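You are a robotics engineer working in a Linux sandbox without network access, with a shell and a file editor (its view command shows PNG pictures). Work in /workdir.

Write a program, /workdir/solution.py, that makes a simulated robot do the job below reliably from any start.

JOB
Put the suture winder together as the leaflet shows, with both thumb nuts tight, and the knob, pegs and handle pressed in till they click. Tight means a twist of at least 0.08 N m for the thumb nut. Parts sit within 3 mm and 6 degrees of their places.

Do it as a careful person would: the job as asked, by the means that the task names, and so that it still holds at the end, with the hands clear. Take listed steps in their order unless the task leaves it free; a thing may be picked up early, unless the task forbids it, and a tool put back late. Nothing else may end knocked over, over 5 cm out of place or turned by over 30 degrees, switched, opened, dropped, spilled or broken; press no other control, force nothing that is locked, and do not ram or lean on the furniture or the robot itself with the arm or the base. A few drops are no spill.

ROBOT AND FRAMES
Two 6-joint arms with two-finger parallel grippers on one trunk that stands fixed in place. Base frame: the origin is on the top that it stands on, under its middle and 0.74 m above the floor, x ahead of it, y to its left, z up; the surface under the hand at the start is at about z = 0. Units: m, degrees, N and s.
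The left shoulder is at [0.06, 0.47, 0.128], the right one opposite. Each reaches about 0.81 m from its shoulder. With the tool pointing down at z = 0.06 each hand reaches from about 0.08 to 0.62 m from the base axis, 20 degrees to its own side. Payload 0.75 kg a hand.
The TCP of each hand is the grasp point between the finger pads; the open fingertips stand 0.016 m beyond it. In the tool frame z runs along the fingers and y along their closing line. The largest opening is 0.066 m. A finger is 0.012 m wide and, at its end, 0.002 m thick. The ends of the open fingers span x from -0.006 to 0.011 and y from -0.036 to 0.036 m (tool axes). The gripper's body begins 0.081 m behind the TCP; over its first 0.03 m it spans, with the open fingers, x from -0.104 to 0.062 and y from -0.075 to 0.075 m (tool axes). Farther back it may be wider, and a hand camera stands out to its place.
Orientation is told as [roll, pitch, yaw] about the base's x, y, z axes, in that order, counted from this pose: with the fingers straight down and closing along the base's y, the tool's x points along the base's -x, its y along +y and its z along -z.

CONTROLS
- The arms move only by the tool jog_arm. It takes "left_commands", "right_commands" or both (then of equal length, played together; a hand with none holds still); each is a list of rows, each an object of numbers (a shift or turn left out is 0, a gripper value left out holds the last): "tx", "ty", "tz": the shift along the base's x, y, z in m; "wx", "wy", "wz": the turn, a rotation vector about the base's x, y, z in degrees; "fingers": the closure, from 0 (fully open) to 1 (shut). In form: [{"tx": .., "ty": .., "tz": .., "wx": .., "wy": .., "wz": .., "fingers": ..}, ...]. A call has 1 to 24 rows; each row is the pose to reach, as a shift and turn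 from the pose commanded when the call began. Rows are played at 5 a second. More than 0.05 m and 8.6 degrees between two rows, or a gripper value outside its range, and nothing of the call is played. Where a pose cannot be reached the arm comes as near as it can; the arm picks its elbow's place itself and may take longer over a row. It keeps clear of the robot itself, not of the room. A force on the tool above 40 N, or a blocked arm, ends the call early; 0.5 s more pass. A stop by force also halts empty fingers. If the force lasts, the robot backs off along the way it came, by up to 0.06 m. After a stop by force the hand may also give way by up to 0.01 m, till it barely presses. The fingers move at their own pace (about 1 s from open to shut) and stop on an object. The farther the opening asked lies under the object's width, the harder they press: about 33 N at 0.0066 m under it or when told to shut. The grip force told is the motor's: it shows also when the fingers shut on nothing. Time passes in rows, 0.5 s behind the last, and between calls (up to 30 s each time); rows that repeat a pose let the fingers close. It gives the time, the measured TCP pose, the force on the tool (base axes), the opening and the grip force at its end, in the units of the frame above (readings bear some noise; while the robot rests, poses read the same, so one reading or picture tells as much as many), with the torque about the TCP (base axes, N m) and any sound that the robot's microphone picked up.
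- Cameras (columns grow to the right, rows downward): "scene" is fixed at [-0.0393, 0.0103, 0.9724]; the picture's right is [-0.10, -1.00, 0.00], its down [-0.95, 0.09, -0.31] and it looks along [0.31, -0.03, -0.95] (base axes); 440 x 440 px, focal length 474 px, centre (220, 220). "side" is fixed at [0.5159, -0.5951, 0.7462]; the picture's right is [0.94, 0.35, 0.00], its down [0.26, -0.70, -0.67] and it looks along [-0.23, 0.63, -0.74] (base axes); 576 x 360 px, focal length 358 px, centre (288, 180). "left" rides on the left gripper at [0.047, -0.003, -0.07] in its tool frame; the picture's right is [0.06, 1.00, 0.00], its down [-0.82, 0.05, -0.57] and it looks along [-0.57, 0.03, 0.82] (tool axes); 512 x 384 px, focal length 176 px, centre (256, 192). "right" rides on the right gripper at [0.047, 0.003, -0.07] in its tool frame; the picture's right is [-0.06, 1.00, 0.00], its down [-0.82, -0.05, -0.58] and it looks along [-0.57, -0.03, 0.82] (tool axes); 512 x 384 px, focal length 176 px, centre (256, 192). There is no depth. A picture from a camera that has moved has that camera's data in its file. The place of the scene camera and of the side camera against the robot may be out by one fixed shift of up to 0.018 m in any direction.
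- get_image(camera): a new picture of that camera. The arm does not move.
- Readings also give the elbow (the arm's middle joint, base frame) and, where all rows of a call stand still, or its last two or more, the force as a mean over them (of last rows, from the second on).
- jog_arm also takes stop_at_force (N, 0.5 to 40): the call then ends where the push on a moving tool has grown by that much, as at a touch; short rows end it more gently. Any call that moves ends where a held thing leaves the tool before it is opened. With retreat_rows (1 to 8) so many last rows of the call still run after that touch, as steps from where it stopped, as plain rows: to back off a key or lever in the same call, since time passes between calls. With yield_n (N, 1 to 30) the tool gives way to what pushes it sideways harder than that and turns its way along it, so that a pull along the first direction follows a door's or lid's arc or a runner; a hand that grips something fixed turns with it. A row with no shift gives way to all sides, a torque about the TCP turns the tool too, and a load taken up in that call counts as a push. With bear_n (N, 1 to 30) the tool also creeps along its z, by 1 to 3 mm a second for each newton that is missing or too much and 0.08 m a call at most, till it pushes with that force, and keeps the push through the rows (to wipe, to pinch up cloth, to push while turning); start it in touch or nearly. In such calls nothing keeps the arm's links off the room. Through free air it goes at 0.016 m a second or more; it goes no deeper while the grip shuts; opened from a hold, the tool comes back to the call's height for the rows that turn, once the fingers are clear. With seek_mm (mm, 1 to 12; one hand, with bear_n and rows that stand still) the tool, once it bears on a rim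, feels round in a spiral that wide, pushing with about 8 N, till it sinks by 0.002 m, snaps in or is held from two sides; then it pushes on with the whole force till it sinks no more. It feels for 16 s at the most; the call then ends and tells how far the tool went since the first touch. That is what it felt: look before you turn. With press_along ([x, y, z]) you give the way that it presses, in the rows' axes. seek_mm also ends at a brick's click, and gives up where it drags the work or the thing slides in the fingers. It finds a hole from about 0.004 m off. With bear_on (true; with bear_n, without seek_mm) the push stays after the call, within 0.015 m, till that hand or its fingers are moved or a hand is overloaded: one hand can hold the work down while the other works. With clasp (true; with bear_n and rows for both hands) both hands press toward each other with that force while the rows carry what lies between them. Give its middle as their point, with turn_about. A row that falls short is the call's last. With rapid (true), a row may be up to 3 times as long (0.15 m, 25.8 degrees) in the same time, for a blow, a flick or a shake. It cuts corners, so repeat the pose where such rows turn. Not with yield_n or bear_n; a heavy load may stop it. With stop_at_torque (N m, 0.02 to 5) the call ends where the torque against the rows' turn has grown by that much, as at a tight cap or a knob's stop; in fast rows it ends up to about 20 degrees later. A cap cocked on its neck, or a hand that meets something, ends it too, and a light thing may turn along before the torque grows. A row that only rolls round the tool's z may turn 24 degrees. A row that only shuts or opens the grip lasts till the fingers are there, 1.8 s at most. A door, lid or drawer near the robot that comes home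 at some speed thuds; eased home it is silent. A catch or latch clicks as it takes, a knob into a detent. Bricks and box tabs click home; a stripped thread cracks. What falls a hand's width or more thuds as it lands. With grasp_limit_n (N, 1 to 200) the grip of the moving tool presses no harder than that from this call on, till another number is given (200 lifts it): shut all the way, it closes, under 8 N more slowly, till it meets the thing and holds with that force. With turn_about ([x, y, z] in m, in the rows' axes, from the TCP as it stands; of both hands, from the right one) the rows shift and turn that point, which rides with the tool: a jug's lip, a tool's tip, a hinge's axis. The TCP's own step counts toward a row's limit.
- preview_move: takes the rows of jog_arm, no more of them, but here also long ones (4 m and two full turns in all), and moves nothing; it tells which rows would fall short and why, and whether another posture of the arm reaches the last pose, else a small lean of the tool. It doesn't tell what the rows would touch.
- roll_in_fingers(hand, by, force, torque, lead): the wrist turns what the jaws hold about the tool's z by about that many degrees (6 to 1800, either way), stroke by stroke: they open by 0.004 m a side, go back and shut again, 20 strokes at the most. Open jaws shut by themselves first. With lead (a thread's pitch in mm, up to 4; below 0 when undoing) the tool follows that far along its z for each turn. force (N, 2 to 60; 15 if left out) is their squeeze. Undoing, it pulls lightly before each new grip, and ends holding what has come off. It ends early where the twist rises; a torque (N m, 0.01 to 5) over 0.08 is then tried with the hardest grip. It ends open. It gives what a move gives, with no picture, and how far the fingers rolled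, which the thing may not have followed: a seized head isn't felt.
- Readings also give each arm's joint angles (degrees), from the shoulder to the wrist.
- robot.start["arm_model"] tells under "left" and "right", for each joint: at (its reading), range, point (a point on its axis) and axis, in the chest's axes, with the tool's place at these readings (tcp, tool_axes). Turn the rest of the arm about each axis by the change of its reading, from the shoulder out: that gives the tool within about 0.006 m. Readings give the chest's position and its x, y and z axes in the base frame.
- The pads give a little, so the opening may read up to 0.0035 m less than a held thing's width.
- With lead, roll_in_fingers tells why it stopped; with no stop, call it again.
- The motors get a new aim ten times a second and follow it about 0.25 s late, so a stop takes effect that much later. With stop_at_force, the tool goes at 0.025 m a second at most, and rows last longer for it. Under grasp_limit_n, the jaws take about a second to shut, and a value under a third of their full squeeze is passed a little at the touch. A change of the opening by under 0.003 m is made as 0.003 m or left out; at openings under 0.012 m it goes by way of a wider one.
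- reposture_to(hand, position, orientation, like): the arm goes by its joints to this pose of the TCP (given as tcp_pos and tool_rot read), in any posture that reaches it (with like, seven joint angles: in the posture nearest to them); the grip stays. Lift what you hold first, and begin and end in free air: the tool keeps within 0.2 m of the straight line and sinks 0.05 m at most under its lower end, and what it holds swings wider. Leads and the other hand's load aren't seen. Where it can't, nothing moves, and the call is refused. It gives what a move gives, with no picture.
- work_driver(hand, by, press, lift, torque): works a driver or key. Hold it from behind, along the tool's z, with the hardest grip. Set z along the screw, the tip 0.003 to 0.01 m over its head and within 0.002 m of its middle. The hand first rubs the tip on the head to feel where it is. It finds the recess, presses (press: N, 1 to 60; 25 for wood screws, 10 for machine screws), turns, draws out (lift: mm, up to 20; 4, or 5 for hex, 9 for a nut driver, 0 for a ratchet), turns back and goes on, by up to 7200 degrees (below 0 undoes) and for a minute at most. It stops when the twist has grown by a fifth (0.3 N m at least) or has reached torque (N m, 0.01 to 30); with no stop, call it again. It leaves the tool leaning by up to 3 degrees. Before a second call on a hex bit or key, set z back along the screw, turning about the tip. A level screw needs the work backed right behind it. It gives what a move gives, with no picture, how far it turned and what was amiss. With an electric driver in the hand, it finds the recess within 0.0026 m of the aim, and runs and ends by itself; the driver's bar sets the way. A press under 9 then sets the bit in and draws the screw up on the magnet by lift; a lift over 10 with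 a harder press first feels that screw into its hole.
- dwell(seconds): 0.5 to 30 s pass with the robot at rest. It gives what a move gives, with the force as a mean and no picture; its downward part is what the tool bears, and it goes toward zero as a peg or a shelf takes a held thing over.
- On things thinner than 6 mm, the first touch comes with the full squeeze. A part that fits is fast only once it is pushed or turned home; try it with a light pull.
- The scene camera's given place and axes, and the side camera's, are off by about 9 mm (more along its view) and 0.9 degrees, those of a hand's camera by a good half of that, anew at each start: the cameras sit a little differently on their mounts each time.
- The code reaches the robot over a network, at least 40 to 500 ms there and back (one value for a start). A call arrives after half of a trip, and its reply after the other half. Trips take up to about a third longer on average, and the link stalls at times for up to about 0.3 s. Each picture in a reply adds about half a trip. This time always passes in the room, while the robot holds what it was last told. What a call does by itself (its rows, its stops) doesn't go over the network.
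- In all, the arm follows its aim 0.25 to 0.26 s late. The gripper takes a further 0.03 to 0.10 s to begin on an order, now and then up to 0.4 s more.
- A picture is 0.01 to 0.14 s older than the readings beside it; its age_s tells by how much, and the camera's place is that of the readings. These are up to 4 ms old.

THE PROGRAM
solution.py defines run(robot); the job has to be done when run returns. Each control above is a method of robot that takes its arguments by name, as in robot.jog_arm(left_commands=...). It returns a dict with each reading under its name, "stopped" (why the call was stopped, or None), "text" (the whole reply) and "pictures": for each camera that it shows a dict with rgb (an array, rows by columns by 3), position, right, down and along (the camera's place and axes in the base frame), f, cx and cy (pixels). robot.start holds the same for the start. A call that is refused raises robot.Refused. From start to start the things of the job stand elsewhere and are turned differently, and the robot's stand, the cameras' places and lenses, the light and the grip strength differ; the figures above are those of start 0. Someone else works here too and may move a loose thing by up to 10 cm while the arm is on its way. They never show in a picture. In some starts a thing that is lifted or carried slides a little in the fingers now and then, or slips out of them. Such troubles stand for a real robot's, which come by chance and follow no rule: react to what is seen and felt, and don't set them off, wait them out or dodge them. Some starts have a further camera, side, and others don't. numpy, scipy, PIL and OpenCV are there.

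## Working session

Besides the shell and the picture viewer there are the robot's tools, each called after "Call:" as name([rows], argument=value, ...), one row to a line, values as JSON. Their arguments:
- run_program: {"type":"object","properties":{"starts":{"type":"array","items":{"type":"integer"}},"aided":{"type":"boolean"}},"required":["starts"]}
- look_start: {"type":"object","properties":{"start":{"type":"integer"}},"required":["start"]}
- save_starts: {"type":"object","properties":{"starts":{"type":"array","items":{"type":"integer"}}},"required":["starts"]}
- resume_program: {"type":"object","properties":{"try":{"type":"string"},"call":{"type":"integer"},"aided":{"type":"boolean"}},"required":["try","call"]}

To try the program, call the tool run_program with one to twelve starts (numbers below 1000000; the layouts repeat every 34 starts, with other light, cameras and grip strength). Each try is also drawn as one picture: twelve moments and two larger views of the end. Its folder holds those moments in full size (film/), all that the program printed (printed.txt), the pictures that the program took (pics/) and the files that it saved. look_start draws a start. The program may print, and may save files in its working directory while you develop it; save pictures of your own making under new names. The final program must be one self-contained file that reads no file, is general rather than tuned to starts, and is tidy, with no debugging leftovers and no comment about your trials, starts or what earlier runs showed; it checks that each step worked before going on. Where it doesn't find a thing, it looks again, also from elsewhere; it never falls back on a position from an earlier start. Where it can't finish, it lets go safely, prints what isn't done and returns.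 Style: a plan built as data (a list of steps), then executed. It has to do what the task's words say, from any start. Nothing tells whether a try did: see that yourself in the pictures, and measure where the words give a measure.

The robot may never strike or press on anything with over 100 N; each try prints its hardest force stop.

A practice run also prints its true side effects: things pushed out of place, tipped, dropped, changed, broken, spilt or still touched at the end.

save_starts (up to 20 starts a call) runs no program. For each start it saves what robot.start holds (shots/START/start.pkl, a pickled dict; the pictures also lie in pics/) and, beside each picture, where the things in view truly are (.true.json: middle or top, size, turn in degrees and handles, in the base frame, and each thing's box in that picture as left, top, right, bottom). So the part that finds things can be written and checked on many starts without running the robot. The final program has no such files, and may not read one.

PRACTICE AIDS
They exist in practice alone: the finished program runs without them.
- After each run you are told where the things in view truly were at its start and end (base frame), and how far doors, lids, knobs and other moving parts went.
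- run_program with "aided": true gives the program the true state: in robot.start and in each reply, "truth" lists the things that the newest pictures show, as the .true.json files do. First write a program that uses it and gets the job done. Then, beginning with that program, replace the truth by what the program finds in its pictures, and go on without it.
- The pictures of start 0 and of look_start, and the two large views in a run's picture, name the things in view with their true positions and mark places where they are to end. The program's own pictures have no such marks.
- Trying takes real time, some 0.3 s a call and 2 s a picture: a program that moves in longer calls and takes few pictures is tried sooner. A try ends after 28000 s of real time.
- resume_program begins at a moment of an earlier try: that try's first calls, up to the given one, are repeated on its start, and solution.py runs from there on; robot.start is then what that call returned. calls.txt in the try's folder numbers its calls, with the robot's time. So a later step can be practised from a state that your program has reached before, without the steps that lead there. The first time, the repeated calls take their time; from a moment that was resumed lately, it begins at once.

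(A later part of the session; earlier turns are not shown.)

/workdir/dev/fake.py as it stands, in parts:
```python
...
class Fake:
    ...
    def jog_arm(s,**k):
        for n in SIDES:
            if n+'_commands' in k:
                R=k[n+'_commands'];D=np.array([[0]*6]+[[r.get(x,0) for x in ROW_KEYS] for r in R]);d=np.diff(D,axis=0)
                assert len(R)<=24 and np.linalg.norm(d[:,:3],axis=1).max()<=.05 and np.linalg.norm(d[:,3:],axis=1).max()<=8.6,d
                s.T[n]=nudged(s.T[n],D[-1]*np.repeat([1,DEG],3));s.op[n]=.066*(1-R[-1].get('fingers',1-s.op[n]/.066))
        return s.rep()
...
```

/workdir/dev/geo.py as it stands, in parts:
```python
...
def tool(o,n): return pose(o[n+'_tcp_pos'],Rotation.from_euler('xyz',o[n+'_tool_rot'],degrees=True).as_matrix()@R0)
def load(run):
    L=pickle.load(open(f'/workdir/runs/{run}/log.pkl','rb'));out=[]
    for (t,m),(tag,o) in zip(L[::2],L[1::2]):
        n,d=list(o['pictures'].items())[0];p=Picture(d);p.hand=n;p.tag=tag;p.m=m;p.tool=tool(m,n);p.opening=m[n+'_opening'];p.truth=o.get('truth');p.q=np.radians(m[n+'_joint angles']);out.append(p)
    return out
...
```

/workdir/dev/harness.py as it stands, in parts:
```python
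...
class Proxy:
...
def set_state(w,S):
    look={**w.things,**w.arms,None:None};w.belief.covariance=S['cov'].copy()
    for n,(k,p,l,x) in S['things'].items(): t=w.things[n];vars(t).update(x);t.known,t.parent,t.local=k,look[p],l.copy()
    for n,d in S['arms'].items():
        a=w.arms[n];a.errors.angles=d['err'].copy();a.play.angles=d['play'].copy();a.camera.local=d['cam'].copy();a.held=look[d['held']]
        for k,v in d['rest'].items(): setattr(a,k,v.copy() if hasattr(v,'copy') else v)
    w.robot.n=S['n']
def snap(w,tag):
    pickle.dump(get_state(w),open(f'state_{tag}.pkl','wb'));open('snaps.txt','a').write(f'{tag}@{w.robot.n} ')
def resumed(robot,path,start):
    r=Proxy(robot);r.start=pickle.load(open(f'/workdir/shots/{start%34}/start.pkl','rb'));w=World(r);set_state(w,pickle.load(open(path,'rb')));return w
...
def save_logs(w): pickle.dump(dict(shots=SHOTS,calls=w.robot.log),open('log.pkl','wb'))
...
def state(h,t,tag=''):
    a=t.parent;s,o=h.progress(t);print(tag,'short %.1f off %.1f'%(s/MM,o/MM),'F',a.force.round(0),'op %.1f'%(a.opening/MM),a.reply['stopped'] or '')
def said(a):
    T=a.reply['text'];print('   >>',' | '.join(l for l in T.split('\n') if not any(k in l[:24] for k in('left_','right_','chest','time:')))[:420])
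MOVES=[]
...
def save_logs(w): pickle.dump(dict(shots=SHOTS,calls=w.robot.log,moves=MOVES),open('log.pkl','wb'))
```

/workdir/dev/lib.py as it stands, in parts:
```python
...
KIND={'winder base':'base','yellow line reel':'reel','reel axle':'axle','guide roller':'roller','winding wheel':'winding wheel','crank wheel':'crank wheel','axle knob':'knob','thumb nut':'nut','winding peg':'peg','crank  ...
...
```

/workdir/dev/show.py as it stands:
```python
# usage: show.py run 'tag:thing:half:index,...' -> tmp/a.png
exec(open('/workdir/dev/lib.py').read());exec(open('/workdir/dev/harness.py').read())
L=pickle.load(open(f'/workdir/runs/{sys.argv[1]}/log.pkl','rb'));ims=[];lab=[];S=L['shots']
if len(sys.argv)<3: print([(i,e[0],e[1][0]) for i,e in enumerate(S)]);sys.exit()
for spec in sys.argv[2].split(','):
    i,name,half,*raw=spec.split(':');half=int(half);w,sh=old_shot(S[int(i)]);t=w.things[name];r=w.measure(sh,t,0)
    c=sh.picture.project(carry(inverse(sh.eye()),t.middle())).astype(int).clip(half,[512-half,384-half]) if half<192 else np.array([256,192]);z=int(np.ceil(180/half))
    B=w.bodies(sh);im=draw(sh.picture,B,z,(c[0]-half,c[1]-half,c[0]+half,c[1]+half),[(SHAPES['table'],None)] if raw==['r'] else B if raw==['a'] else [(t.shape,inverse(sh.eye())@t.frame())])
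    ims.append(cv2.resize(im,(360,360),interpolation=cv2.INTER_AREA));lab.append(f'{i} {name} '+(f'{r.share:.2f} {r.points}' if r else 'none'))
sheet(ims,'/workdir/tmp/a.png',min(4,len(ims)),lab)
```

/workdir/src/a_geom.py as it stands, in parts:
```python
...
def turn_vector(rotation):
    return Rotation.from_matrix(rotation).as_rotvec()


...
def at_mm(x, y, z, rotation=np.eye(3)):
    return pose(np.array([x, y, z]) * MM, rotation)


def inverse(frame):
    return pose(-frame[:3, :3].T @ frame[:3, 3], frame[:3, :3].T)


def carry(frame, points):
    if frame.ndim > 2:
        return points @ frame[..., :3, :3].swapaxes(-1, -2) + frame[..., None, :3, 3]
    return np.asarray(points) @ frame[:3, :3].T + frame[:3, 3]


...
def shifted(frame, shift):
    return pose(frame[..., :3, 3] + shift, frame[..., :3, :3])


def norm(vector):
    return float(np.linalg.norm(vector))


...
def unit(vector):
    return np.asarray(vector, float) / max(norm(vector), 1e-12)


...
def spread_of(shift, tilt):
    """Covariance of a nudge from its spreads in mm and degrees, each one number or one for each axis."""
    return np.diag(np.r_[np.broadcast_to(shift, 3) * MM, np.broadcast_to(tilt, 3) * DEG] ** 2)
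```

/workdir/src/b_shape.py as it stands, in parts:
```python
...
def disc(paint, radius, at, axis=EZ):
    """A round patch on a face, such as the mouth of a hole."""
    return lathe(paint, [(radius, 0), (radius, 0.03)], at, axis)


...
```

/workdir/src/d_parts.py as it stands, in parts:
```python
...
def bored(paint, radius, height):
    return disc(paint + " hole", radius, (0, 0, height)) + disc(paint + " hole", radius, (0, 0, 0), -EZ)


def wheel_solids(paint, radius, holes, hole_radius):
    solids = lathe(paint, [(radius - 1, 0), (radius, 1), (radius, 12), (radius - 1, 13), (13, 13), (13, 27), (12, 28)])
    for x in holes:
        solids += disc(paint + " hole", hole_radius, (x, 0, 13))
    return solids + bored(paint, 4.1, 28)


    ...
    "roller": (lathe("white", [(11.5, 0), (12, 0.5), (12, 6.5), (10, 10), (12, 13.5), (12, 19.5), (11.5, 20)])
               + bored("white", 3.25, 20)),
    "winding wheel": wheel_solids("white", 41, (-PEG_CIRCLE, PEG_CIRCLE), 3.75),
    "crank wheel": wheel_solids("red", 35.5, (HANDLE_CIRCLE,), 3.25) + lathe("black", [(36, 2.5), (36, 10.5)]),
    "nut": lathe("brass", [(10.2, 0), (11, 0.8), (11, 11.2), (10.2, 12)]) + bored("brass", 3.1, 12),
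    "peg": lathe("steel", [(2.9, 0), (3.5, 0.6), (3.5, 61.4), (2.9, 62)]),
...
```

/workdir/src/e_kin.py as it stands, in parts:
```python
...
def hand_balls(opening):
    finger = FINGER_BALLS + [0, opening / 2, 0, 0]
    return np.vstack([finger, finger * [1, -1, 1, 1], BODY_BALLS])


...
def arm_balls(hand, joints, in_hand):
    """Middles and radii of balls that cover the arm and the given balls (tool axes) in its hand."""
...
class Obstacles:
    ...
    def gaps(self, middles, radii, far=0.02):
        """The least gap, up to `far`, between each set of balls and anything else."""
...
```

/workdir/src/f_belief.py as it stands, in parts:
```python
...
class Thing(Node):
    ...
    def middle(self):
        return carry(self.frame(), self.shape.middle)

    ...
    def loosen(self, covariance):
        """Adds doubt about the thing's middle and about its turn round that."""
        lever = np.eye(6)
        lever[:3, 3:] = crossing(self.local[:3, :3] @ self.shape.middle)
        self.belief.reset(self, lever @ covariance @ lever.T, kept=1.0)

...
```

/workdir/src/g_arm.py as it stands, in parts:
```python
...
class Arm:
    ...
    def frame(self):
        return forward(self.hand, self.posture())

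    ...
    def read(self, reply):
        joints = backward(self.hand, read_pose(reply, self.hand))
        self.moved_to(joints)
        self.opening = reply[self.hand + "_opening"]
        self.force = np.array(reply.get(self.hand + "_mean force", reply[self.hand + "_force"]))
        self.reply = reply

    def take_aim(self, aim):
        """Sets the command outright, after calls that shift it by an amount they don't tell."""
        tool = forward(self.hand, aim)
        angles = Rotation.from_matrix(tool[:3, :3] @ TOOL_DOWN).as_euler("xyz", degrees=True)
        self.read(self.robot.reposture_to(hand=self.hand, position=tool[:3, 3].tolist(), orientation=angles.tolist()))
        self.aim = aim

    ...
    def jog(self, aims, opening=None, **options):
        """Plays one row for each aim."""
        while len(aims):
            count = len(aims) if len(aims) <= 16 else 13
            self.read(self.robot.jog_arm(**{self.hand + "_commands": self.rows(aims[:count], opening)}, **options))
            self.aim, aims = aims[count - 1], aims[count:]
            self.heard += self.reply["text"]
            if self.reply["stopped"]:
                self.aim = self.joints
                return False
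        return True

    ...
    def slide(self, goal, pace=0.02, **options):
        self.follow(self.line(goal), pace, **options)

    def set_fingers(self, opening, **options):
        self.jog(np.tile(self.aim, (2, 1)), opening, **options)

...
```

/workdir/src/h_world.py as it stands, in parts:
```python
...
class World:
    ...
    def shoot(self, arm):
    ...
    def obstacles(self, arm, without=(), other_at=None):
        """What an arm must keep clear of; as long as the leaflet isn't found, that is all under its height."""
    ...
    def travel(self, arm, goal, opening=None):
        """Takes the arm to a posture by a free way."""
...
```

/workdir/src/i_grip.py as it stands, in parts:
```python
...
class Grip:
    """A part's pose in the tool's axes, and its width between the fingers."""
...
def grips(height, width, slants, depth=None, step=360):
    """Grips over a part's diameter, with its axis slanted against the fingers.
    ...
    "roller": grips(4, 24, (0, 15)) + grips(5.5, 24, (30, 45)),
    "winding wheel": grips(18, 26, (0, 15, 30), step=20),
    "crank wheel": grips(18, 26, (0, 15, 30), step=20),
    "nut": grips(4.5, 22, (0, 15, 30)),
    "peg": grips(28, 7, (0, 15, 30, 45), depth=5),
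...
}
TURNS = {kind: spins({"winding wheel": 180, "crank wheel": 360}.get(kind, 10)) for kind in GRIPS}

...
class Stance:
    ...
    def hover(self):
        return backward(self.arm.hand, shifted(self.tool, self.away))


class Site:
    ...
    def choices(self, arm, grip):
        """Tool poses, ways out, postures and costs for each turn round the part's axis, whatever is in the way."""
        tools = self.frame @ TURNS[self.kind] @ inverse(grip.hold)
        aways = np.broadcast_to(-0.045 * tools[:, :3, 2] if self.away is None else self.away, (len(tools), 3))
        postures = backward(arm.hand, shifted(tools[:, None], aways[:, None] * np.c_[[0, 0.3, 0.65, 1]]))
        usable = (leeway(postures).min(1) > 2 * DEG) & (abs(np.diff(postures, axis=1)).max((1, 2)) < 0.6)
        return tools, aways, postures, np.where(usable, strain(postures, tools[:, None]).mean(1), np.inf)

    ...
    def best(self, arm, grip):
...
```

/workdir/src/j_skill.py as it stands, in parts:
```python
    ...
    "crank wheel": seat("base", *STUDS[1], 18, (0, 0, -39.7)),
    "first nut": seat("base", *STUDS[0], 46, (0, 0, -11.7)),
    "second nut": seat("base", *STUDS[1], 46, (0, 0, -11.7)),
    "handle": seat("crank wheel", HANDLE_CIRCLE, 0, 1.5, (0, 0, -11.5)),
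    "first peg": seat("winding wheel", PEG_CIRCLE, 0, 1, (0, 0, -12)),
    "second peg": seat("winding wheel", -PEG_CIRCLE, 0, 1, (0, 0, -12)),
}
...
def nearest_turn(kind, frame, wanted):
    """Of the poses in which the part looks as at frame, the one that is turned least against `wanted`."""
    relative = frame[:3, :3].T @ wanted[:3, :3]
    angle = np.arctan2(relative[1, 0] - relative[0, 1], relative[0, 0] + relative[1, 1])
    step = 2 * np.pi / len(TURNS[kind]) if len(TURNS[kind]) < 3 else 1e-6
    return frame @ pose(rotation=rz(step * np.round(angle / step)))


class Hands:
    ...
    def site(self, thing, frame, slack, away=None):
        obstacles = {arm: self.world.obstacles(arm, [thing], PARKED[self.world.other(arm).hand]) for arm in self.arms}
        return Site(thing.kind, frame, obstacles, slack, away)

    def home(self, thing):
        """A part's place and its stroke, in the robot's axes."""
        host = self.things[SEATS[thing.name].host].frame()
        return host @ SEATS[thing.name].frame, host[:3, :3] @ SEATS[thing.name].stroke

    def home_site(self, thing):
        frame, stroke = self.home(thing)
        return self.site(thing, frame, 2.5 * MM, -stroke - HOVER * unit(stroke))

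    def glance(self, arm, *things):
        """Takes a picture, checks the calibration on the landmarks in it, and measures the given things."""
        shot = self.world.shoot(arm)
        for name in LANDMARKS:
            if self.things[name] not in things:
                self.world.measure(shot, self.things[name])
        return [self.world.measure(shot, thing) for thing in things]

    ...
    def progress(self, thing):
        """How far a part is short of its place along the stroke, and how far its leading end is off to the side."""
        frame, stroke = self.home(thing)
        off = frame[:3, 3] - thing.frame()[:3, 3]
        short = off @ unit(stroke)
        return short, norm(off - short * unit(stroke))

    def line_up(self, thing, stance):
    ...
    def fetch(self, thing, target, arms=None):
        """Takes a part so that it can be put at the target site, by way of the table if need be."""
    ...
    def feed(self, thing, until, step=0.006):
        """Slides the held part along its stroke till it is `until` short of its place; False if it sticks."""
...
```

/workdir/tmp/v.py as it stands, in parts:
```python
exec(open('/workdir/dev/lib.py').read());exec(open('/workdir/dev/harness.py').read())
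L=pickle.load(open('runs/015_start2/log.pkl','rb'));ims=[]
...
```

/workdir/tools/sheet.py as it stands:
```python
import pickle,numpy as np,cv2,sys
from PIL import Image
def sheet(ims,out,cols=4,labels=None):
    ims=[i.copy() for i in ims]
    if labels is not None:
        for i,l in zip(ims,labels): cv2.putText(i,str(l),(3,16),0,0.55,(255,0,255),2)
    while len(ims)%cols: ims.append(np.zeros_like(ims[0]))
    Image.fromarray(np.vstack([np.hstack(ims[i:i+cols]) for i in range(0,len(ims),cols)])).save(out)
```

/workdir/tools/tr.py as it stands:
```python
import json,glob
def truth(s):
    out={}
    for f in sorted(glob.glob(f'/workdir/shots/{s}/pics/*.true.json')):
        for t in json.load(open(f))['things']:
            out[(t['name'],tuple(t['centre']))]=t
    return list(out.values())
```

View /workdir/runs/016_start2/film.png

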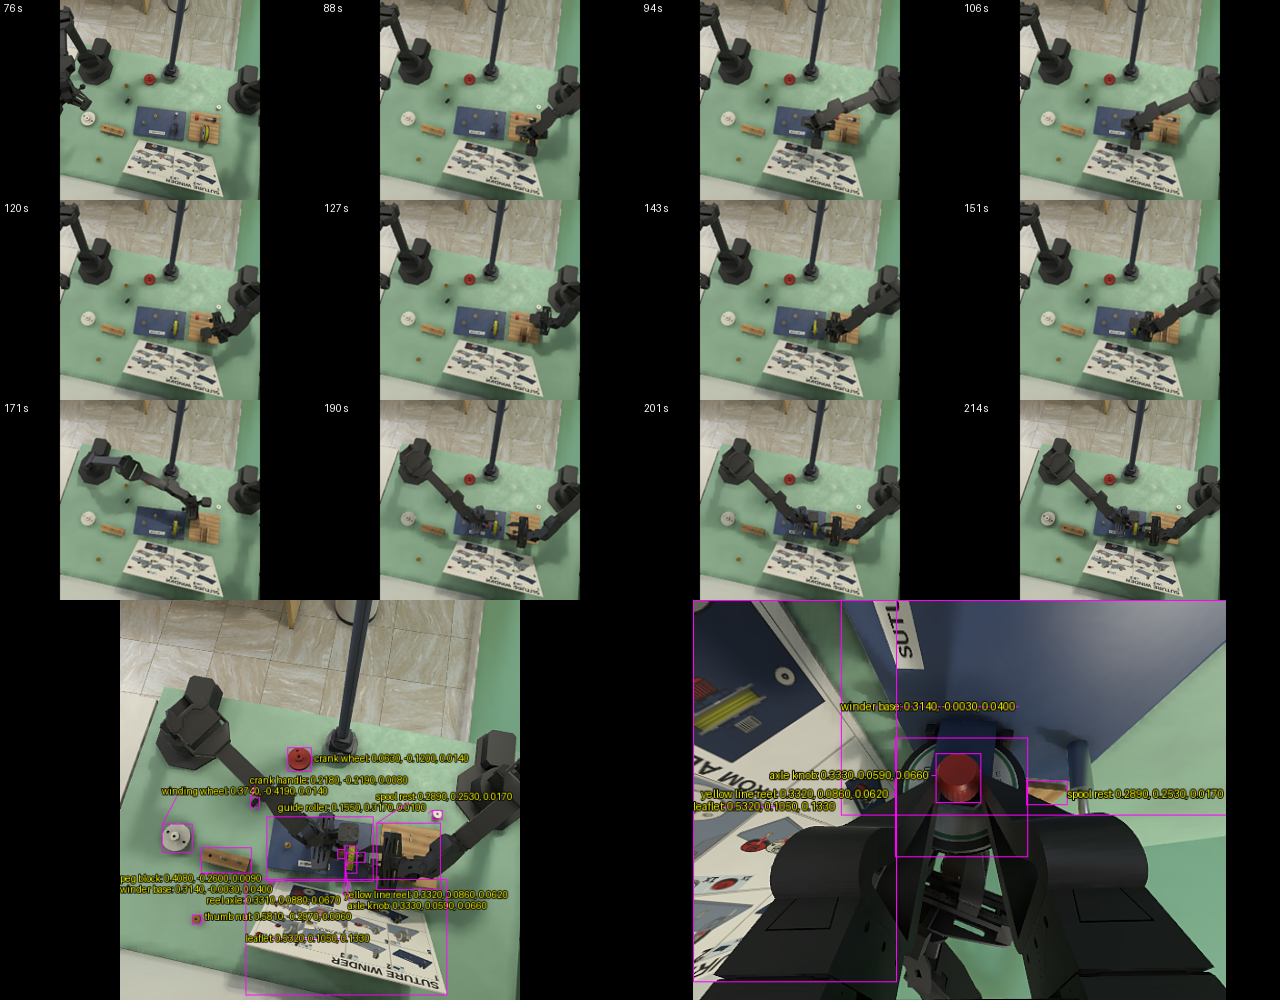

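```bash
cd /workdir; python3 - <<'E'
import re
p='src/i_grip.py';s=open(p).read()
s=s.replace('''    "nut": grips(4.5, 22, (0, 15, 30)),''','''    "nut": [Grip(at_mm(0, 0, 20.5, TOOL_DOWN), 22 * MM)] + grips(4.5, 22, (15, 30)),''')
open(p,'w').write(s)
p='dev/harness.py';s=open(p).read()
s=s.replace("""if not any(k in l[:24] for k in('left_','right_','chest','time:')))[:420])""","""if not any(k in l[:24] for k in('left_','right_','chest','joints allow','stops so far')))[:520])""")
s+='''
def tru(w,name):
    k=THINGS[name];T=[t for t in w.robot.last.get('truth',[]) if KIND[t['name']]==k]
    if not T: return None
    t=min(T,key=lambda t:norm(np.array(t['centre'])-w.things[name].middle()));return carry(inverse(w.things['base'].frame()),t['centre'])/MM,t.get('yaw')
'''
open(p,'w').write(s)
E
cat > solution.py <<'E'
exec(open('/workdir/dev/lib.py').read());exec(open('/workdir/dev/harness.py').read())
def seek(h,t,n,mm):
    a=t.parent;way=unit(h.home(t)[1]);t0=a.reply['time']
    a.read(a.robot.jog_arm(**{a.hand+'_commands':[{'tx':0}]*2},bear_n=n,seek_mm=mm,press_along=way.tolist()));said(a);state(h,t,'seek %.1fs'%(a.reply['time']-t0))
def run(robot):
    w=resumed(robot,'/workdir/runs/012_start2/state_cal.pkl',2);h=Hands(w);L,R=h.arms
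    try:
        for n,off in(('roller',(2,1)),('winding wheel',(-1,2.5)),('crank wheel',(0,0)),('first nut',(0,0))):
            t=w.things[n];w.robot.tag=n;t.loosen(spread_of(1,2))
            s=h.fetch(t,h.home_site(t));h.line_up(t,s);a=s.arm;snap(w,n.replace(' ','_'))
            if any(off): a.slide(shifted(a.frame(),np.r_[off,0]*MM))
            state(h,t,'before');seek(h,t,10,4)
            if n=='first nut':
                snap(w,'nut_on');print(s.grip.hold)
                a.read(w.robot.roll_in_fingers(hand=a.hand,by=720,lead=1.0,torque=0.12));said(a);state(h,t,'rolled');w.shoot(a);print(tru(w,n));break
            a.set_fingers(s.grip.width+7*MM);t.put(None,t.frame(),spread_of(1,2));a.held=None
            a.read(a.robot.jog_arm(**{a.hand+'_commands':[{'tz':.01*k} for k in range(1,6)]}));a.take_aim(a.joints);f=h.glance(a,t);print('sits',h.progress(t),tru(w,n))
    finally: save_logs(w)
E
```

```text
(no output)
```

Call:
resume_program(try="012_start2", call=31, aided=true)

```text
start 2: the program ran to its end; ended at 307 s after 79 calls; force stops 0; side effects: none; picture: runs/017_start2/film.png
truly, at the start (base frame, m): winder base middle [0.314, -0.003, 0.04], turned -86.0 degrees; yellow line reel middle [0.328, 0.254, 0.055], turned -48.0 degrees; reel axle middle [0.237, 0.275, 0.022], turned -168.0 degrees; guide roller middle [0.155, 0.317, 0.01], turned 47.0 degrees; winding wheel middle [0.374, -0.419, 0.014], turned -110.0 degrees; crank wheel middle [0.063, -0.12, 0.014], turned -155.0 degrees; axle knob middle [0.242, 0.201, 0.022], turned -177.0 degrees; thumb nut middle [0.129, -0.252, 0.006], turned 11.0 degrees; thumb nut middle [0.581, -0.297, 0.006], turned -111.0 degrees; winding peg middle [0.41, -0.215,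 0.038], turned -92.0 degrees; winding peg middle [0.408, -0.26, 0.038], turned -92.0 degrees; crank handle middle [0.218, -0.219, 0.008], turned -113.0 degrees; spool rest middle [0.288, 0.252, 0.017], turned -87.0 degrees; leaflet middle [0.532, 0.105, 0.133], turned -91.0 degrees; peg block middle [0.408, -0.26, 0.009], turned -92.0 degrees
truly, at the end (base frame, m): winder base middle [0.314, -0.003, 0.04], turned -86.0 degrees; yellow line reel middle [0.328, 0.254, 0.055], turned -48.0 degrees; reel axle middle [0.237, 0.275, 0.022], turned -168.0 degrees; guide roller middle [0.249, 0.079, 0.062], turned 142.0 degrees; winding wheel middle [0.281, -0.036, 0.032], turned 93.0 degrees; crank wheel middle [0.333, -0.095, 0.032], turned -95.0 degrees; axle knob middle [0.242, 0.201, 0.022], turned -177.0 degrees; thumb nut middle [0.281, -0.036, 0.058], turned -24.0 degrees; thumb nut middle [0.581, -0.297, 0.006], turned -111.0 degrees; winding peg middle [0.41, -0.215, 0.038], turned -92.0 degrees; winding peg middle [0.408, -0.26, 0.038], turned -92.0 degrees; crank handle middle [0.218, -0.219, 0.008], turned -113.0 degrees; peg block middle [0.408, -0.26, 0.009], turned -92.0 degrees; leaflet middle [0.532, 0.105, 0.133], turned -91.0 degrees; spool rest middle [0.288, 0.252, 0.017], turned -87.0 degrees
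nk and bears again, or is held from two sides; the commanded pose is now the measured one
seek 8.1s short 2.6 off 0.7 F [-0. -3.  8.] op 25.0 stopped in row 2 (right hand): it sank and bears again, or is held from two sides; the commanded pose is now the measured one
sits (np.float64(0.0007342776111461332), 0.0002913503780117513) (array([ 30.78, -35.45,  31.89]), 93.0)
fetch crank wheel -2.31 
take crank wheel 0.82 miss [ 1.75 -0.62  0.76  0.15 -0.24 -0.2 ]
take crank wheel 0.69 miss [-0.5  -0.78  0.19 -0.07 -0.02 -0.02]
closed 25.0 24.4 [-0.54 -0.83 -0.41  0.02 -0.05  0.07]
lifted 25.0 0.77 [-0.85 -0.01  0.06  0.09 -0.39  1.79]
line up [None, np.float64(0.98)] hold [-0.85  0.    0.06  0.07 -0.39  1.78] miss [ 0.27 -0.86 -2.96 -0.29  0.08  0.29]
line up [None, np.float64(0.97)] hold [-0.85  0.    0.06  0.06 -0.39  1.78] miss [-1.28 -0.85 -2.22 -0.26  0.06  0.36]
before short 39.5 off 1.6 F [2. 1. 3.] op 25.0 
   >> time: 204.0 | the right tool went since the first touch: [0.0004, 0.0013, -0.0041]
seek 20.1s short -1.5 off 1.0 F [ 1.  0. 10.] op 25.0 
sits (np.float64(-0.0010532242964058469), 0.001439750230910553) (array([93.32, 11.32, 31.92]), -95.0)
fetch first nut -1.45 
take first nut 0.68 miss [ 1.61  1.78  0.8   0.7  -0.21 -0.17]
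take first nut 0.7 miss [ 1.95  1.07  0.22  0.23  0.03 -0.03]
closed 20.7 23.9 [ 1.99  1.01  0.03  0.23  0.03 -0.13]
lifted 20.7 0.68 [ 0.77 -0.07  0.91 -0.53  1.7  -0.14]
line up [np.float64(0.67), np.float64(0.82)] hold [ 0.69 -0.09  1.07 -0.97  2.36 -0.24] miss [-0.41  1.37 -1.31 -0.16 -0.21 -0.09]
line up [np.float64(0.68), np.float64(0.88)] hold [ 0.64 -0.09  1.19 -1.23  2.62 -0.29] miss [ 0.14 -0.51  0.59  0.23 -0.16  0.16]
before short 14.3 off 0.5 F [2. 1. 4.] op 20.7 
   >> time: 246.0 | the right tool went since the first touch: [-0.0004, 0.0008, -0.0035] | stopped in row 2 (right hand): it sank and bears again, or is held from two sides; the commanded pose is now the measured one
seek 13.0s short 2.2 off 0.3 F [-2. -0. 11.] op 20.8 stopped in row 2 (right hand): it sank and bears again, or is held from two sides; the commanded pose is now the measured one
[[-0.97  0.    0.26  0.  ]
 [ 0.    1.    0.    0.  ]
 [-0.26  0.   -0.97  0.02]
 [ 0.    0.    0.    1.  ]]
   >> time: 306.4 | fingers rolled: 234.0 | strokes: 7 | stopped: the twist at the wrist rose to the torque asked for
rolled short 5.9 off 3.6 F [1. 2. 1.] op 53.7 the twist at the wrist rose to the torque asked for
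(array([ 30.92, -36.67,  57.91]), -24.0)
```

```bash
cd /workdir; head -24 runs/017_start2/printed.txt | cut -c1-260; cat runs/017_start2/snaps.txt; python3 dev/show.py 017_start2
```

```text
fetch roller -1.49 
take roller 1.0 miss [ 0.08  0.5   0.41  0.27 -0.03 -0.01]
take roller 0.98 miss [ 1.61  0.82  0.79 -0.07 -0.22  0.25]
closed 22.6 23.5 [ 1.3   1.67 -0.23  0.07  0.16  0.12]
lifted 22.6 0.88 [ 0.13 -0.38 -0.08  0.67 -1.57  0.17]
line up [np.float64(0.83), np.float64(0.86)] hold [ 0.41 -0.4  -0.42  0.64 -1.26  0.14] miss [-0.95  0.97  0.34  0.09 -0.13  0.04]
line up [np.float64(0.84), np.float64(0.94)] hold [ 0.6  -0.35 -0.61  0.48 -1.02  0.09] miss [-0.73  0.57 -0.25 -0.02  0.15 -0.12]
before short 27.2 off 1.7 F [-2.  4.  0.] op 22.6 
   >> time: 106.0 | the left tool went since the first touch: [-0.0011, -0.0002, -0.0247] | stopped in row 2 (left hand): it sank and bears again, or is held from two sides; the commanded pose is now the measured one
seek 4.3s short 1.7 off 1.3 F [-2.  2.  8.] op 22.6 stopped in row 2 (left hand): it sank and bears again, or is held from two sides; the commanded pose is now the measured one
sits (np.float64(0.00286367903497582), 0.0005067035987514952) (array([-86.36, -59.63,  61.97]), 142.0)
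fetch winding wheel -2.27 
take winding wheel 0.98 miss [ 0.22 -1.15  2.24  0.54  0.22 -0.44]
take winding wheel 0.95 miss [ 0.33  0.22  1.92  0.1   0.46 -0.1 ]
closed 25.0 23.8 [ 0.14  0.12  0.66  0.11  0.59 -0.11]
lifted 25.0 0.89 [-0.56  0.1   0.39 -0.28 -0.57 -0.48]
line up [None, np.float64(0.9)] hold [-0.57  0.1   0.4  -0.25 -0.58 -0.46] miss [ 1.07 -1.24 -3.78 -0.25 -0.82 -0.51]
line up [None, np.float64(0.92)] hold [-0.57  0.1   0.41 -0.23 -0.57 -0.45] miss [ 0.43 -1.28 -1.95 -0.5  -0.44 -0.55]
before short 38.4 off 1.8 F [ -4. -13.  -2.] op 25.0 
   >> time: 150.3 | the right tool went since the first touch: [0.0013, -0.0013, -0.0296] | stopped in row 2 (right hand): it sank and bears again, or is held from two sides; the commanded pose is now the measured one
seek 8.1s short 2.6 off 0.7 F [-0. -3.  8.] op 25.0 stopped in row 2 (right hand): it sank and bears again, or is held from two sides; the commanded pose is now the measured one
sits (np.float64(0.0007342776111461332), 0.0002913503780117513) (array([ 30.78, -35.45,  31.89]), 93.0)
fetch crank wheel -2.31 
take crank wheel 0.82 miss [ 1.75 -0.62  0.76  0.15 -0.24 -0.2 ]
roller@44 winding_wheel@66 crank_wheel@88 first_nut@107 nut_on@108 [(0, 'roller', 'l'), (1, 'roller', 'l'), (2, 'roller', 'l'), (3, 'roller', 'l'), (4, 'roller', 'l'), (5, 'roller', 'l'), (6, 'winding wheel', 'r'), (7, 'winding wheel', 'r'), (8, 'winding wheel', 'r'), (9, 'winding wheel', 'r'), (10, 'winding wheel', 'r'), (11, 'winding wheel', 'r'), (12, 'crank wheel', 'r'), (13, 'crank wheel', 'r'), (14, 'crank wheel', 'r'), (15, 'crank wheel', 'r'), (16, 'crank wheel', 'r'), (17, 'crank wheel', 'r'), (18, 'first nut', 'r'), (19, 'first nut', 'r'), (20, 'first nut', 'r'), (21, 'first nut', 'r'), (22, 'first nut', 'r'), (23, 'first nut', 'r')]
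```

```bash
cd /workdir; python3 dev/show.py 017_start2 '8:winding wheel:190:a,10:winding wheel:190:a,16:crank wheel:190:a,17:crank wheel:120:a,20:first nut:60,22:first nut:60:a,23:first nut:60:a,4:roller:70:a'
```

```text
(no output)
```

View /workdir/tmp/a.png

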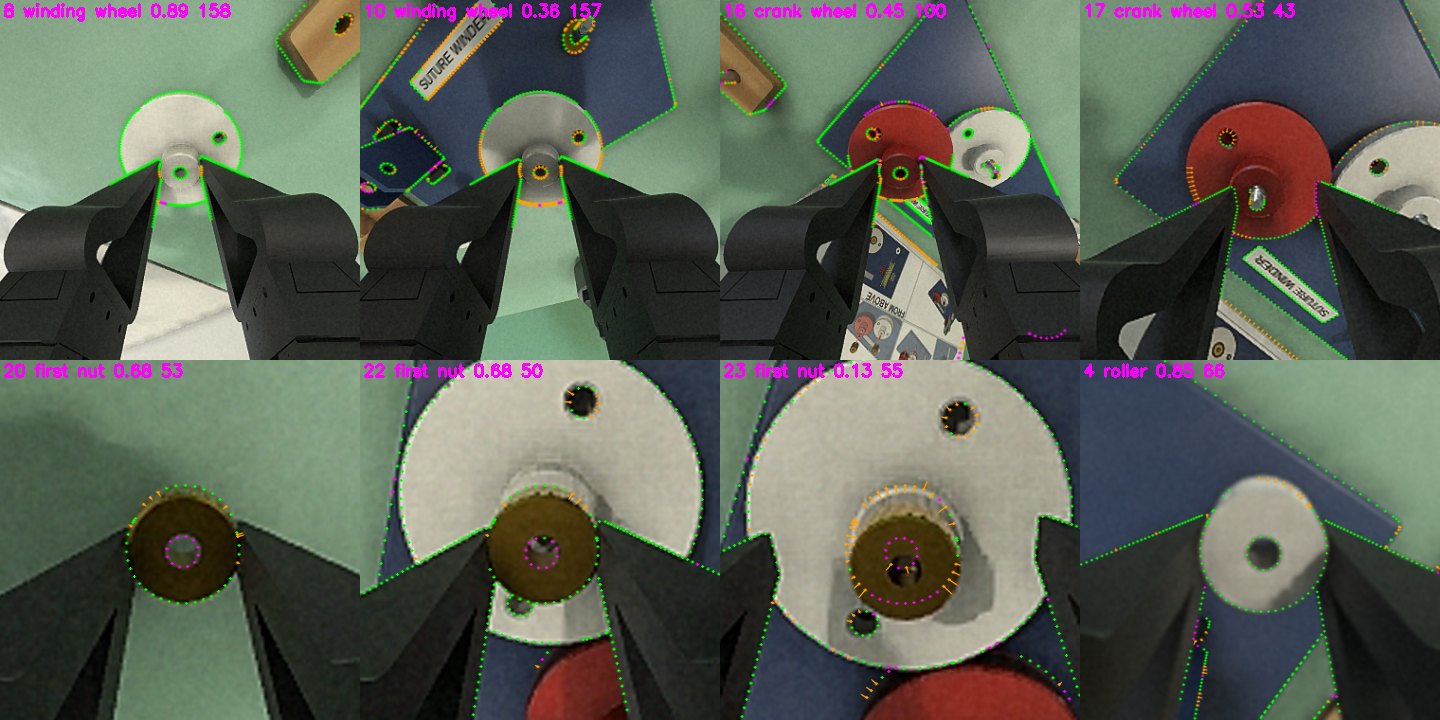

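```bash
cd /workdir; python3 - <<'E'
p='src/i_grip.py';s=open(p).read()
s=s.replace('''[Grip(at_mm(0, 0, 20.5, TOOL_DOWN), 22 * MM)] + grips(4.5, 22, (15, 30)),''','''[Grip(at_mm(0, 0, 19.5, TOOL_DOWN), 22 * MM)],''')
open(p,'w').write(s)
p='src/d_parts.py';s=open(p).read()
s=s.replace('''(11, 11.2), (10.2, 12)]) + bored("brass", 3.1, 12)''','''(11, 11.2), (10.2, 12)]) + bored("any", 3.1, 12)''')
s=s.replace('''    return disc(paint + " hole", radius, (0, 0, height)) + disc(paint + " hole", radius, (0, 0, 0), -EZ)''','''    return disc(paint, radius, (0, 0, height)) + disc(paint, radius, (0, 0, 0), -EZ)''')
s=s.replace('bored(paint, 4.1, 28)','bored(paint + " hole", 4.1, 28)').replace('bored("white", 3.25, 20)','bored("white hole", 3.25, 20)')
open(p,'w').write(s)
p='src/j_skill.py';s=open(p).read()
s=s.replace('''        shot = self.world.shoot(arm)
''','''        shot = self.world.shoot(arm)
        if arm.held:
            arm.held.loosen(spread_of((0.7, 0.1, 0.7), (0.3, 2, 0.5)))
''')
open(p,'w').write(s)
E
cat > solution.py <<'E'
exec(open('/workdir/dev/lib.py').read());exec(open('/workdir/dev/harness.py').read())
def seek(h,t,n,mm):
    a=t.parent;way=unit(h.home(t)[1]);t0=a.reply['time']
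    a.read(a.robot.jog_arm(**{a.hand+'_commands':[{'tx':0}]*2},bear_n=n,seek_mm=mm,press_along=way.tolist()));said(a);state(h,t,'seek %.1fs'%(a.reply['time']-t0))
def run(robot):
    w=resumed(robot,'/workdir/runs/017_start2/state_crank_wheel.pkl',2);h=Hands(w);L,R=h.arms;R.read(robot.start)
    try:
        for n in('crank wheel','first nut','second nut','first peg','second peg','handle'):
            t=w.things[n];w.robot.tag=n
            if n=='crank wheel': a=R;wd=26*MM
            else:
                t.loosen(spread_of((1,1,.1),(.1,.1,2)));s=h.fetch(t,h.home_site(t));h.line_up(t,s);a=s.arm;wd=s.grip.width;snap(w,n.replace(' ','_'))
            state(h,t,'before');seek(h,t,10 if 'wheel' in n or 'nut' in n else 22,4)
            if 'nut' in n:
                for k in range(3):
                    a.read(w.robot.roll_in_fingers(hand=a.hand,by=1800,lead=1.0,torque=0.12));said(a);state(h,t,'rolled');w.shoot(a);print(tru(w,n))
                    if a.reply['stopped']: break
            else: a.set_fingers(wd+7*MM)
            t.put(None,t.frame(),spread_of(1,2));a.held=None
            up=-a.frame()[:3,2]*.01
            a.read(a.robot.jog_arm(**{a.hand+'_commands':[dict(zip(ROW_KEYS,(up*k).tolist())) for k in range(1,6)]}));a.take_aim(a.joints);f=h.glance(a,t);print('sits',np.array(h.progress(t))/MM,tru(w,n));snap(w,n.replace(' ','_')+'_done')
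    finally: save_logs(w)
E
```

```text
(no output)
```

Call:
resume_program(try="017_start2", call=88, aided=true)

```text
start 2: the program crashed; ended at 216 s after 5 calls; force stops 0; side effects: none; picture: runs/018_start2/film.png
truly, at the start (base frame, m): winder base middle [0.314, -0.003, 0.04], turned -86.0 degrees; yellow line reel middle [0.328, 0.254, 0.055], turned -48.0 degrees; reel axle middle [0.237, 0.275, 0.022], turned -168.0 degrees; guide roller middle [0.155, 0.317, 0.01], turned 47.0 degrees; winding wheel middle [0.374, -0.419, 0.014], turned -110.0 degrees; crank wheel middle [0.063, -0.12, 0.014], turned -155.0 degrees; axle knob middle [0.242, 0.201, 0.022], turned -177.0 degrees; thumb nut middle [0.129, -0.252, 0.006], turned 11.0 degrees; thumb nut middle [0.581, -0.297, 0.006], turned -111.0 degrees; winding peg middle [0.41, -0.215, 0.038], turned -92.0 degrees; winding peg middle [0.408, -0.26, 0.038], turned -92.0 degrees; crank handle middle [0.218, -0.219, 0.008], turned -113.0 degrees; spool rest middle [0.288, 0.252, 0.017], turned -87.0 degrees; leaflet middle [0.532, 0.105, 0.133], turned -91.0 degrees; peg block middle [0.408, -0.26, 0.009], turned -92.0 degrees
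truly, at the end (base frame, m): winder base middle [0.314, -0.003, 0.04], turned -86.0 degrees; yellow line reel middle [0.328, 0.254, 0.055], turned -48.0 degrees; reel axle middle [0.237, 0.275, 0.022], turned -168.0 degrees; guide roller middle [0.249, 0.079, 0.062], turned 141.0 degrees; winding wheel middle [0.381, -0.405, 0.014], turned -96.0 degrees; crank wheel middle [0.332, -0.094, 0.032], turned -90.0 degrees; axle knob middle [0.242, 0.201, 0.022], turned -177.0 degrees; thumb nut middle [0.129, -0.252, 0.006], turned 11.0 degrees; thumb nut middle [0.581, -0.297, 0.006], turned -111.0 degrees; winding peg middle [0.41, -0.215, 0.038], turned -92.0 degrees; winding peg middle [0.408, -0.26, 0.038], turned -92.0 degrees; crank handle middle [0.218, -0.219, 0.008], turned -113.0 degrees; peg block middle [0.408, -0.26, 0.009], turned -92.0 degrees; leaflet middle [0.532, 0.105, 0.133], turned -91.0 degrees; spool rest middle [0.288, 0.252, 0.017], turned -87.0 degrees
before short 40.1 off 1.4 F [1. 1. 4.] op 25.0 
   >> time: 211.2 | the right tool went since the first touch: [0.0017, 0.003, -0.0046] | stopped in row 2 (right hand): it sank and bears again, or is held from two sides; the commanded pose is now the measured one
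seek 20.3s short -4.0 off 2.7 F [ 1. -1. 10.] op 25.0 stopped in row 2 (right hand): it sank and bears again, or is held from two sides; the commanded pose is now the measured one
sits [-2.89  3.13] (array([92.26, 10.45, 31.92]), -90.0)
fetch first nut inf 
Traceback (most recent call last):
  File "solution.py", line 12, in run
    t.loosen(spread_of((1,1,.1),(.1,.1,2)));s=h.fetch(t,h.home_site(t));h.line_up(t,s);a=s.arm;wd=s.grip.width;snap(w,n.replace(' ','_'))
                                              ~~~~~~~^^^^^^^^^^^^^^^^^^
  File "/workdir/src/j_skill.py", line 173, in fetch
    self.world.park(self.world.other(first.arm))
                                     ^^^^^^^^^
AttributeError: 'NoneType' object has no attribute 'arm'
```

```bash
cd /workdir; cut -c1-230 runs/018_start2/printed.txt | grep -v "^take\|^closed"; cat runs/018_start2/snaps.txt
```

```text
before short 40.1 off 1.4 F [1. 1. 4.] op 25.0 
   >> time: 211.2 | the right tool went since the first touch: [0.0017, 0.003, -0.0046] | stopped in row 2 (right hand): it sank and bears again, or is held from two sides; the commanded pose is now the measured one
seek 20.3s short -4.0 off 2.7 F [ 1. -1. 10.] op 25.0 stopped in row 2 (right hand): it sank and bears again, or is held from two sides; the commanded pose is now the measured one
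sits [-2.89  3.13] (array([92.26, 10.45, 31.92]), -90.0)
fetch first nut inf 
Traceback (most recent call last):
  File "solution.py", line 12, in run
    t.loosen(spread_of((1,1,.1),(.1,.1,2)));s=h.fetch(t,h.home_site(t));h.line_up(t,s);a=s.arm;wd=s.grip.width;snap(w,n.replace(' ','_'))
                                              ~~~~~~~^^^^^^^^^^^^^^^^^^
  File "/workdir/src/j_skill.py", line 173, in fetch
    self.world.park(self.world.other(first.arm))
                                     ^^^^^^^^^
AttributeError: 'NoneType' object has no attribute 'arm'
crank_wheel_done@93 
```

```bash
cd /workdir; cat > tmp/t.py <<'E'
exec(open('/workdir/dev/lib.py').read());exec(open('/workdir/dev/harness.py').read())
w=World(Proxy(Fake(2)));set_state(w,pickle.load(open('runs/018_start2/state_crank_wheel_done.pkl','rb')));h=Hands(w);L,R=h.arms
t=w.things['first nut'];g=GRIPS['nut'][0]
for nm,s in(('src',h.site(t,t.frame(),7*MM)),('home',h.home_site(t))):
  for a in h.arms:
    tools,aw,P,c=s.choices(a,g);print(nm,a.hand,c.min(),s.best(a,g).cost,np.degrees(P[0,[0,-1]]).round(0))
E
python3 tmp/t.py; cat dev/fake.py; python3 -c "
import pickle
s=pickle.load(open('shots/2/start.pkl','rb'))
for j in s['arm_model']['right']['joints'] if 'joints' in s['arm_model']['right'] else s['arm_model']['right'].items(): print(j)"
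```

```text
src left inf inf [[-85.  nan  nan  nan  nan  nan]
 [-85.  nan  nan  nan  nan  nan]]
src right 0.3535424494797747 inf [[ 72.  -8. 143.   0.  44.  61.]
 [ 72. -15. 139.   0.  56.  61.]]
home left 0.2780915803199407 0.6694565816337186 [[-66.  45.  52.  -0.  84.  20.]
 [-66.  44.  48.  -0.  88.  20.]]
home right 0.041870519391981456 0.4334182098874074 [[ 63.  30.  78.   0.  72. 149.]
 [ 63.  29.  75.   0.  76. 149.]]
# kinematic stand-in robot for catching plain bugs offline
class Fake:
    class Refused(Exception): pass
    def __init__(s,k):
        s.start=pickle.load(open(f'/workdir/shots/{k}/start.pkl','rb'));s.T={n:rd(s.start,n) for n in SIDES};s.op={n:.066 for n in SIDES};s.C={n:inverse(s.T[n])@Picture(s.start['pictures'][n]).told for n in SIDES};s.calls=0
    def rep(s):
        o={'stopped':None,'text':''};s.calls+=1
        for n,T in s.T.items(): o.update({n+'_tcp_pos':T[:3,3],n+'_tool_rot':Rotation.from_matrix(T[:3,:3]@TOOL_DOWN).as_euler('xyz',degrees=True),n+'_opening':s.op[n],n+'_force':[0,0,0]})
        return o
    def reposture_to(s,hand,position,orientation): s.T[hand]=pose(position,Rotation.from_euler('xyz',orientation,degrees=True).as_matrix()@TOOL_DOWN);return s.rep()
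    def jog_arm(s,**k):
        for n in SIDES:
            if n+'_commands' in k:
                R=k[n+'_commands'];D=np.array([[0]*6]+[[r.get(x,0) for x in ROW_KEYS] for r in R]);d=np.diff(D,axis=0)
                assert len(R)<=24 and np.linalg.norm(d[:,:3],axis=1).max()<=.05 and np.linalg.norm(d[:,3:],axis=1).max()<=8.6,d
                s.T[n]=nudged(s.T[n],D[-1]*np.repeat([1,DEG],3));s.op[n]=.066*(1-R[-1].get('fingers',1-s.op[n]/.066))
        return s.rep()
    def get_image(s,camera):
        E=s.T[camera]@s.C[camera];return {'pictures':{camera:{**s.start['pictures'][camera],'position':E[:3,3],'right':E[:3,0],'down':E[:3,1],'along':E[:3,2]}}}
('at', [54.24, 30.42, 0.0, 45.42, 0.04, 104.91, 54.2])
('range', [[-175.0, 175.0], [-104.0, 70.0], [0.0, 0.0], [2.0, 178.0], [-175.0, 175.0], [-105.0, 126.0], [-175.0, 175.0]])
('point', [[0.06, -0.47, -0.048], [0.06, -0.47, 0.0], [0.06, -0.47, 0.0], [0.1788, -0.3051, 0.2286], [0.2921, -0.1477, 0.2775], [0.3487, -0.069, 0.302], [0.3479, -0.0701, 0.1973]])
('axis', [[0.0, 0.0, 1.0], [-0.8115, 0.5844, 0.0], [0.0, 0.0, 0.0], [-0.8115, 0.5844, 0.0], [0.5666, 0.7868, 0.2447], [-0.8116, 0.5842, 0.0007], [-0.0082, -0.0102, -0.9999]])
('slides', [False, False, False, False, False, False, False])
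('tcp', [0.3472, -0.0711, 0.1023])
('tool_axes', [[-1.0, -0.0001, 0.0074], [-0.0002, 0.9999, -0.0102], [-0.0074, -0.0102, -0.9999]])
```

```bash
cd /workdir; cat >> tmp/t.py <<'E'
s=h.site(t,t.frame(),7*MM);tools,aw,P,c=s.choices(R,g);print(t.frame()[:3,3]/MM,turn_vector(t.frame()[:3,:3])/DEG)
for k in np.argsort(c)[:3]:
    m,r=arm_balls('right',P[k],hand_balls(.036));print(k,[s.obstacles[R].gaps(m[:,sel],r[sel])/MM for sel in (r<.011,r>=.011)])
print({n:(x.frame()[:3,3]/MM).round(1) for n,x in w.things.items()})
E
python3 tmp/t.py | tail -5
```

```text
[ 129. -252.    0.] [ 0.  0. 11.]
6 [array([ 3.5, 17. , 20. , 20. ]), array([ 20.  ,  20.  ,  16.28, -25.88])]
7 [array([ 3.5, 17. , 20. , 20. ]), array([ 20.  ,  20.  ,  16.28, -25.88])]
5 [array([ 3.5, 17. , 20. , 20. ]), array([ 20.  ,  20.  ,  16.28, -25.88])]
{'base': array([315.2,  -2.7,   0. ]), 'leaflet': array([532., 105.,   0.]), 'rest': array([291.3, 252.9,  -0. ]), 'block': array([ 407.6, -260. ,    0.1]), 'reel': array([327.5, 264.5,  55. ]), 'axle': array([238.8, 240.5,  22. ]), 'knob': array([241.5, 210. ,  22. ]), 'roller': array([251. ,  80.6,  54.9]), 'winding wheel': array([282.5, -35.2,  18.8]), 'crank wheel': array([334.9, -91.8,  15.2]), 'first nut': array([ 129., -252.,    0.]), 'second nut': array([ 581., -297.,    0.]), 'handle': array([ 197.7, -210.4,    8. ]), 'first peg': array([ 410., -215.,    7.]), 'second peg': array([ 408., -260.,    7.])}
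```

```bash
cd /workdir; python3 - <<'E'
p='src/i_grip.py';s=open(p).read()
s=s.replace('''[Grip(at_mm(0, 0, 19.5, TOOL_DOWN), 22 * MM)],''','''grips(4.5, 22, (0, 15, 30, 45)),''')
s=s.replace('''TURNS = {''','''SCREWING = Grip(at_mm(0, 0, 18.5, TOOL_DOWN), 22 * MM)
TURNS = {''')
open(p,'w').write(s)
E
cat > solution.py <<'E'
exec(open('/workdir/dev/lib.py').read());exec(open('/workdir/dev/harness.py').read())
def seek(h,t,n,mm):
    a=t.parent;way=unit(h.home(t)[1]);t0=a.reply['time']
    a.read(a.robot.jog_arm(**{a.hand+'_commands':[{'tx':0}]*2},bear_n=n,seek_mm=mm,press_along=way.tolist()));said(a);state(h,t,'seek %.1fs'%(a.reply['time']-t0))
def out(a):
    up=-a.frame()[:3,2]*.01
    a.read(a.robot.jog_arm(**{a.hand+'_commands':[dict(zip(ROW_KEYS,(up*k).tolist())) for k in range(1,6)]}));a.take_aim(a.joints)
def run(robot):
    w=resumed(robot,'/workdir/runs/012_start2/state_cal.pkl',2);h=Hands(w);L,R=h.arms
    try:
        for n in('winding wheel','crank wheel','first nut','second nut','first peg','second peg','handle'):
            t=w.things[n];w.robot.tag=n;print('==',n)
            t.loosen(spread_of((2,2,.1),(.1,.1,2)));s=h.fetch(t,h.home_site(t));h.line_up(t,s);a=s.arm;wd=s.grip.width
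            ok=h.feed(t,.0075 if 'nut' in n else .001,.01 if 'wheel' in n else .004)
            if not ok or not('wheel' in n or 'nut' in n): seek(h,t,10 if 'wheel' in n or 'nut' in n else 22,4)
            a.set_fingers(wd+7*MM);t.put(None,t.frame(),spread_of(1,2));a.held=None;out(a)
            f=h.glance(a,t);print('sits',np.array(h.progress(t))/MM,tru(w,n))
            if 'nut' in n:
                s=h.site(t,t.frame(),6*MM).best(a,SCREWING);w.travel(a,s.hover(),.034)
                for sh in(.3,0):
                    h.glance(a,t);F=h.home(t)[0].copy();F[2,3]=t.frame()[2,3];a.slide(shifted(nearest_turn('nut',F,s.tool@SCREWING.hold)@inverse(SCREWING.hold),sh*s.away),.008)
                for k in range(3):
                    a.read(w.robot.roll_in_fingers(hand=a.hand,by=1800,lead=1.0,torque=0.12));said(a);w.shoot(a);print(tru(w,n),a.frame()[:3,3]/MM,a.reply[a.hand+'_ft_torque'])
                    if a.reply['stopped']: break
                out(a);t.put(None,h.home(t)[0],spread_of(1,2))
    finally: save_logs(w)
E
```

```text
(no output)
```

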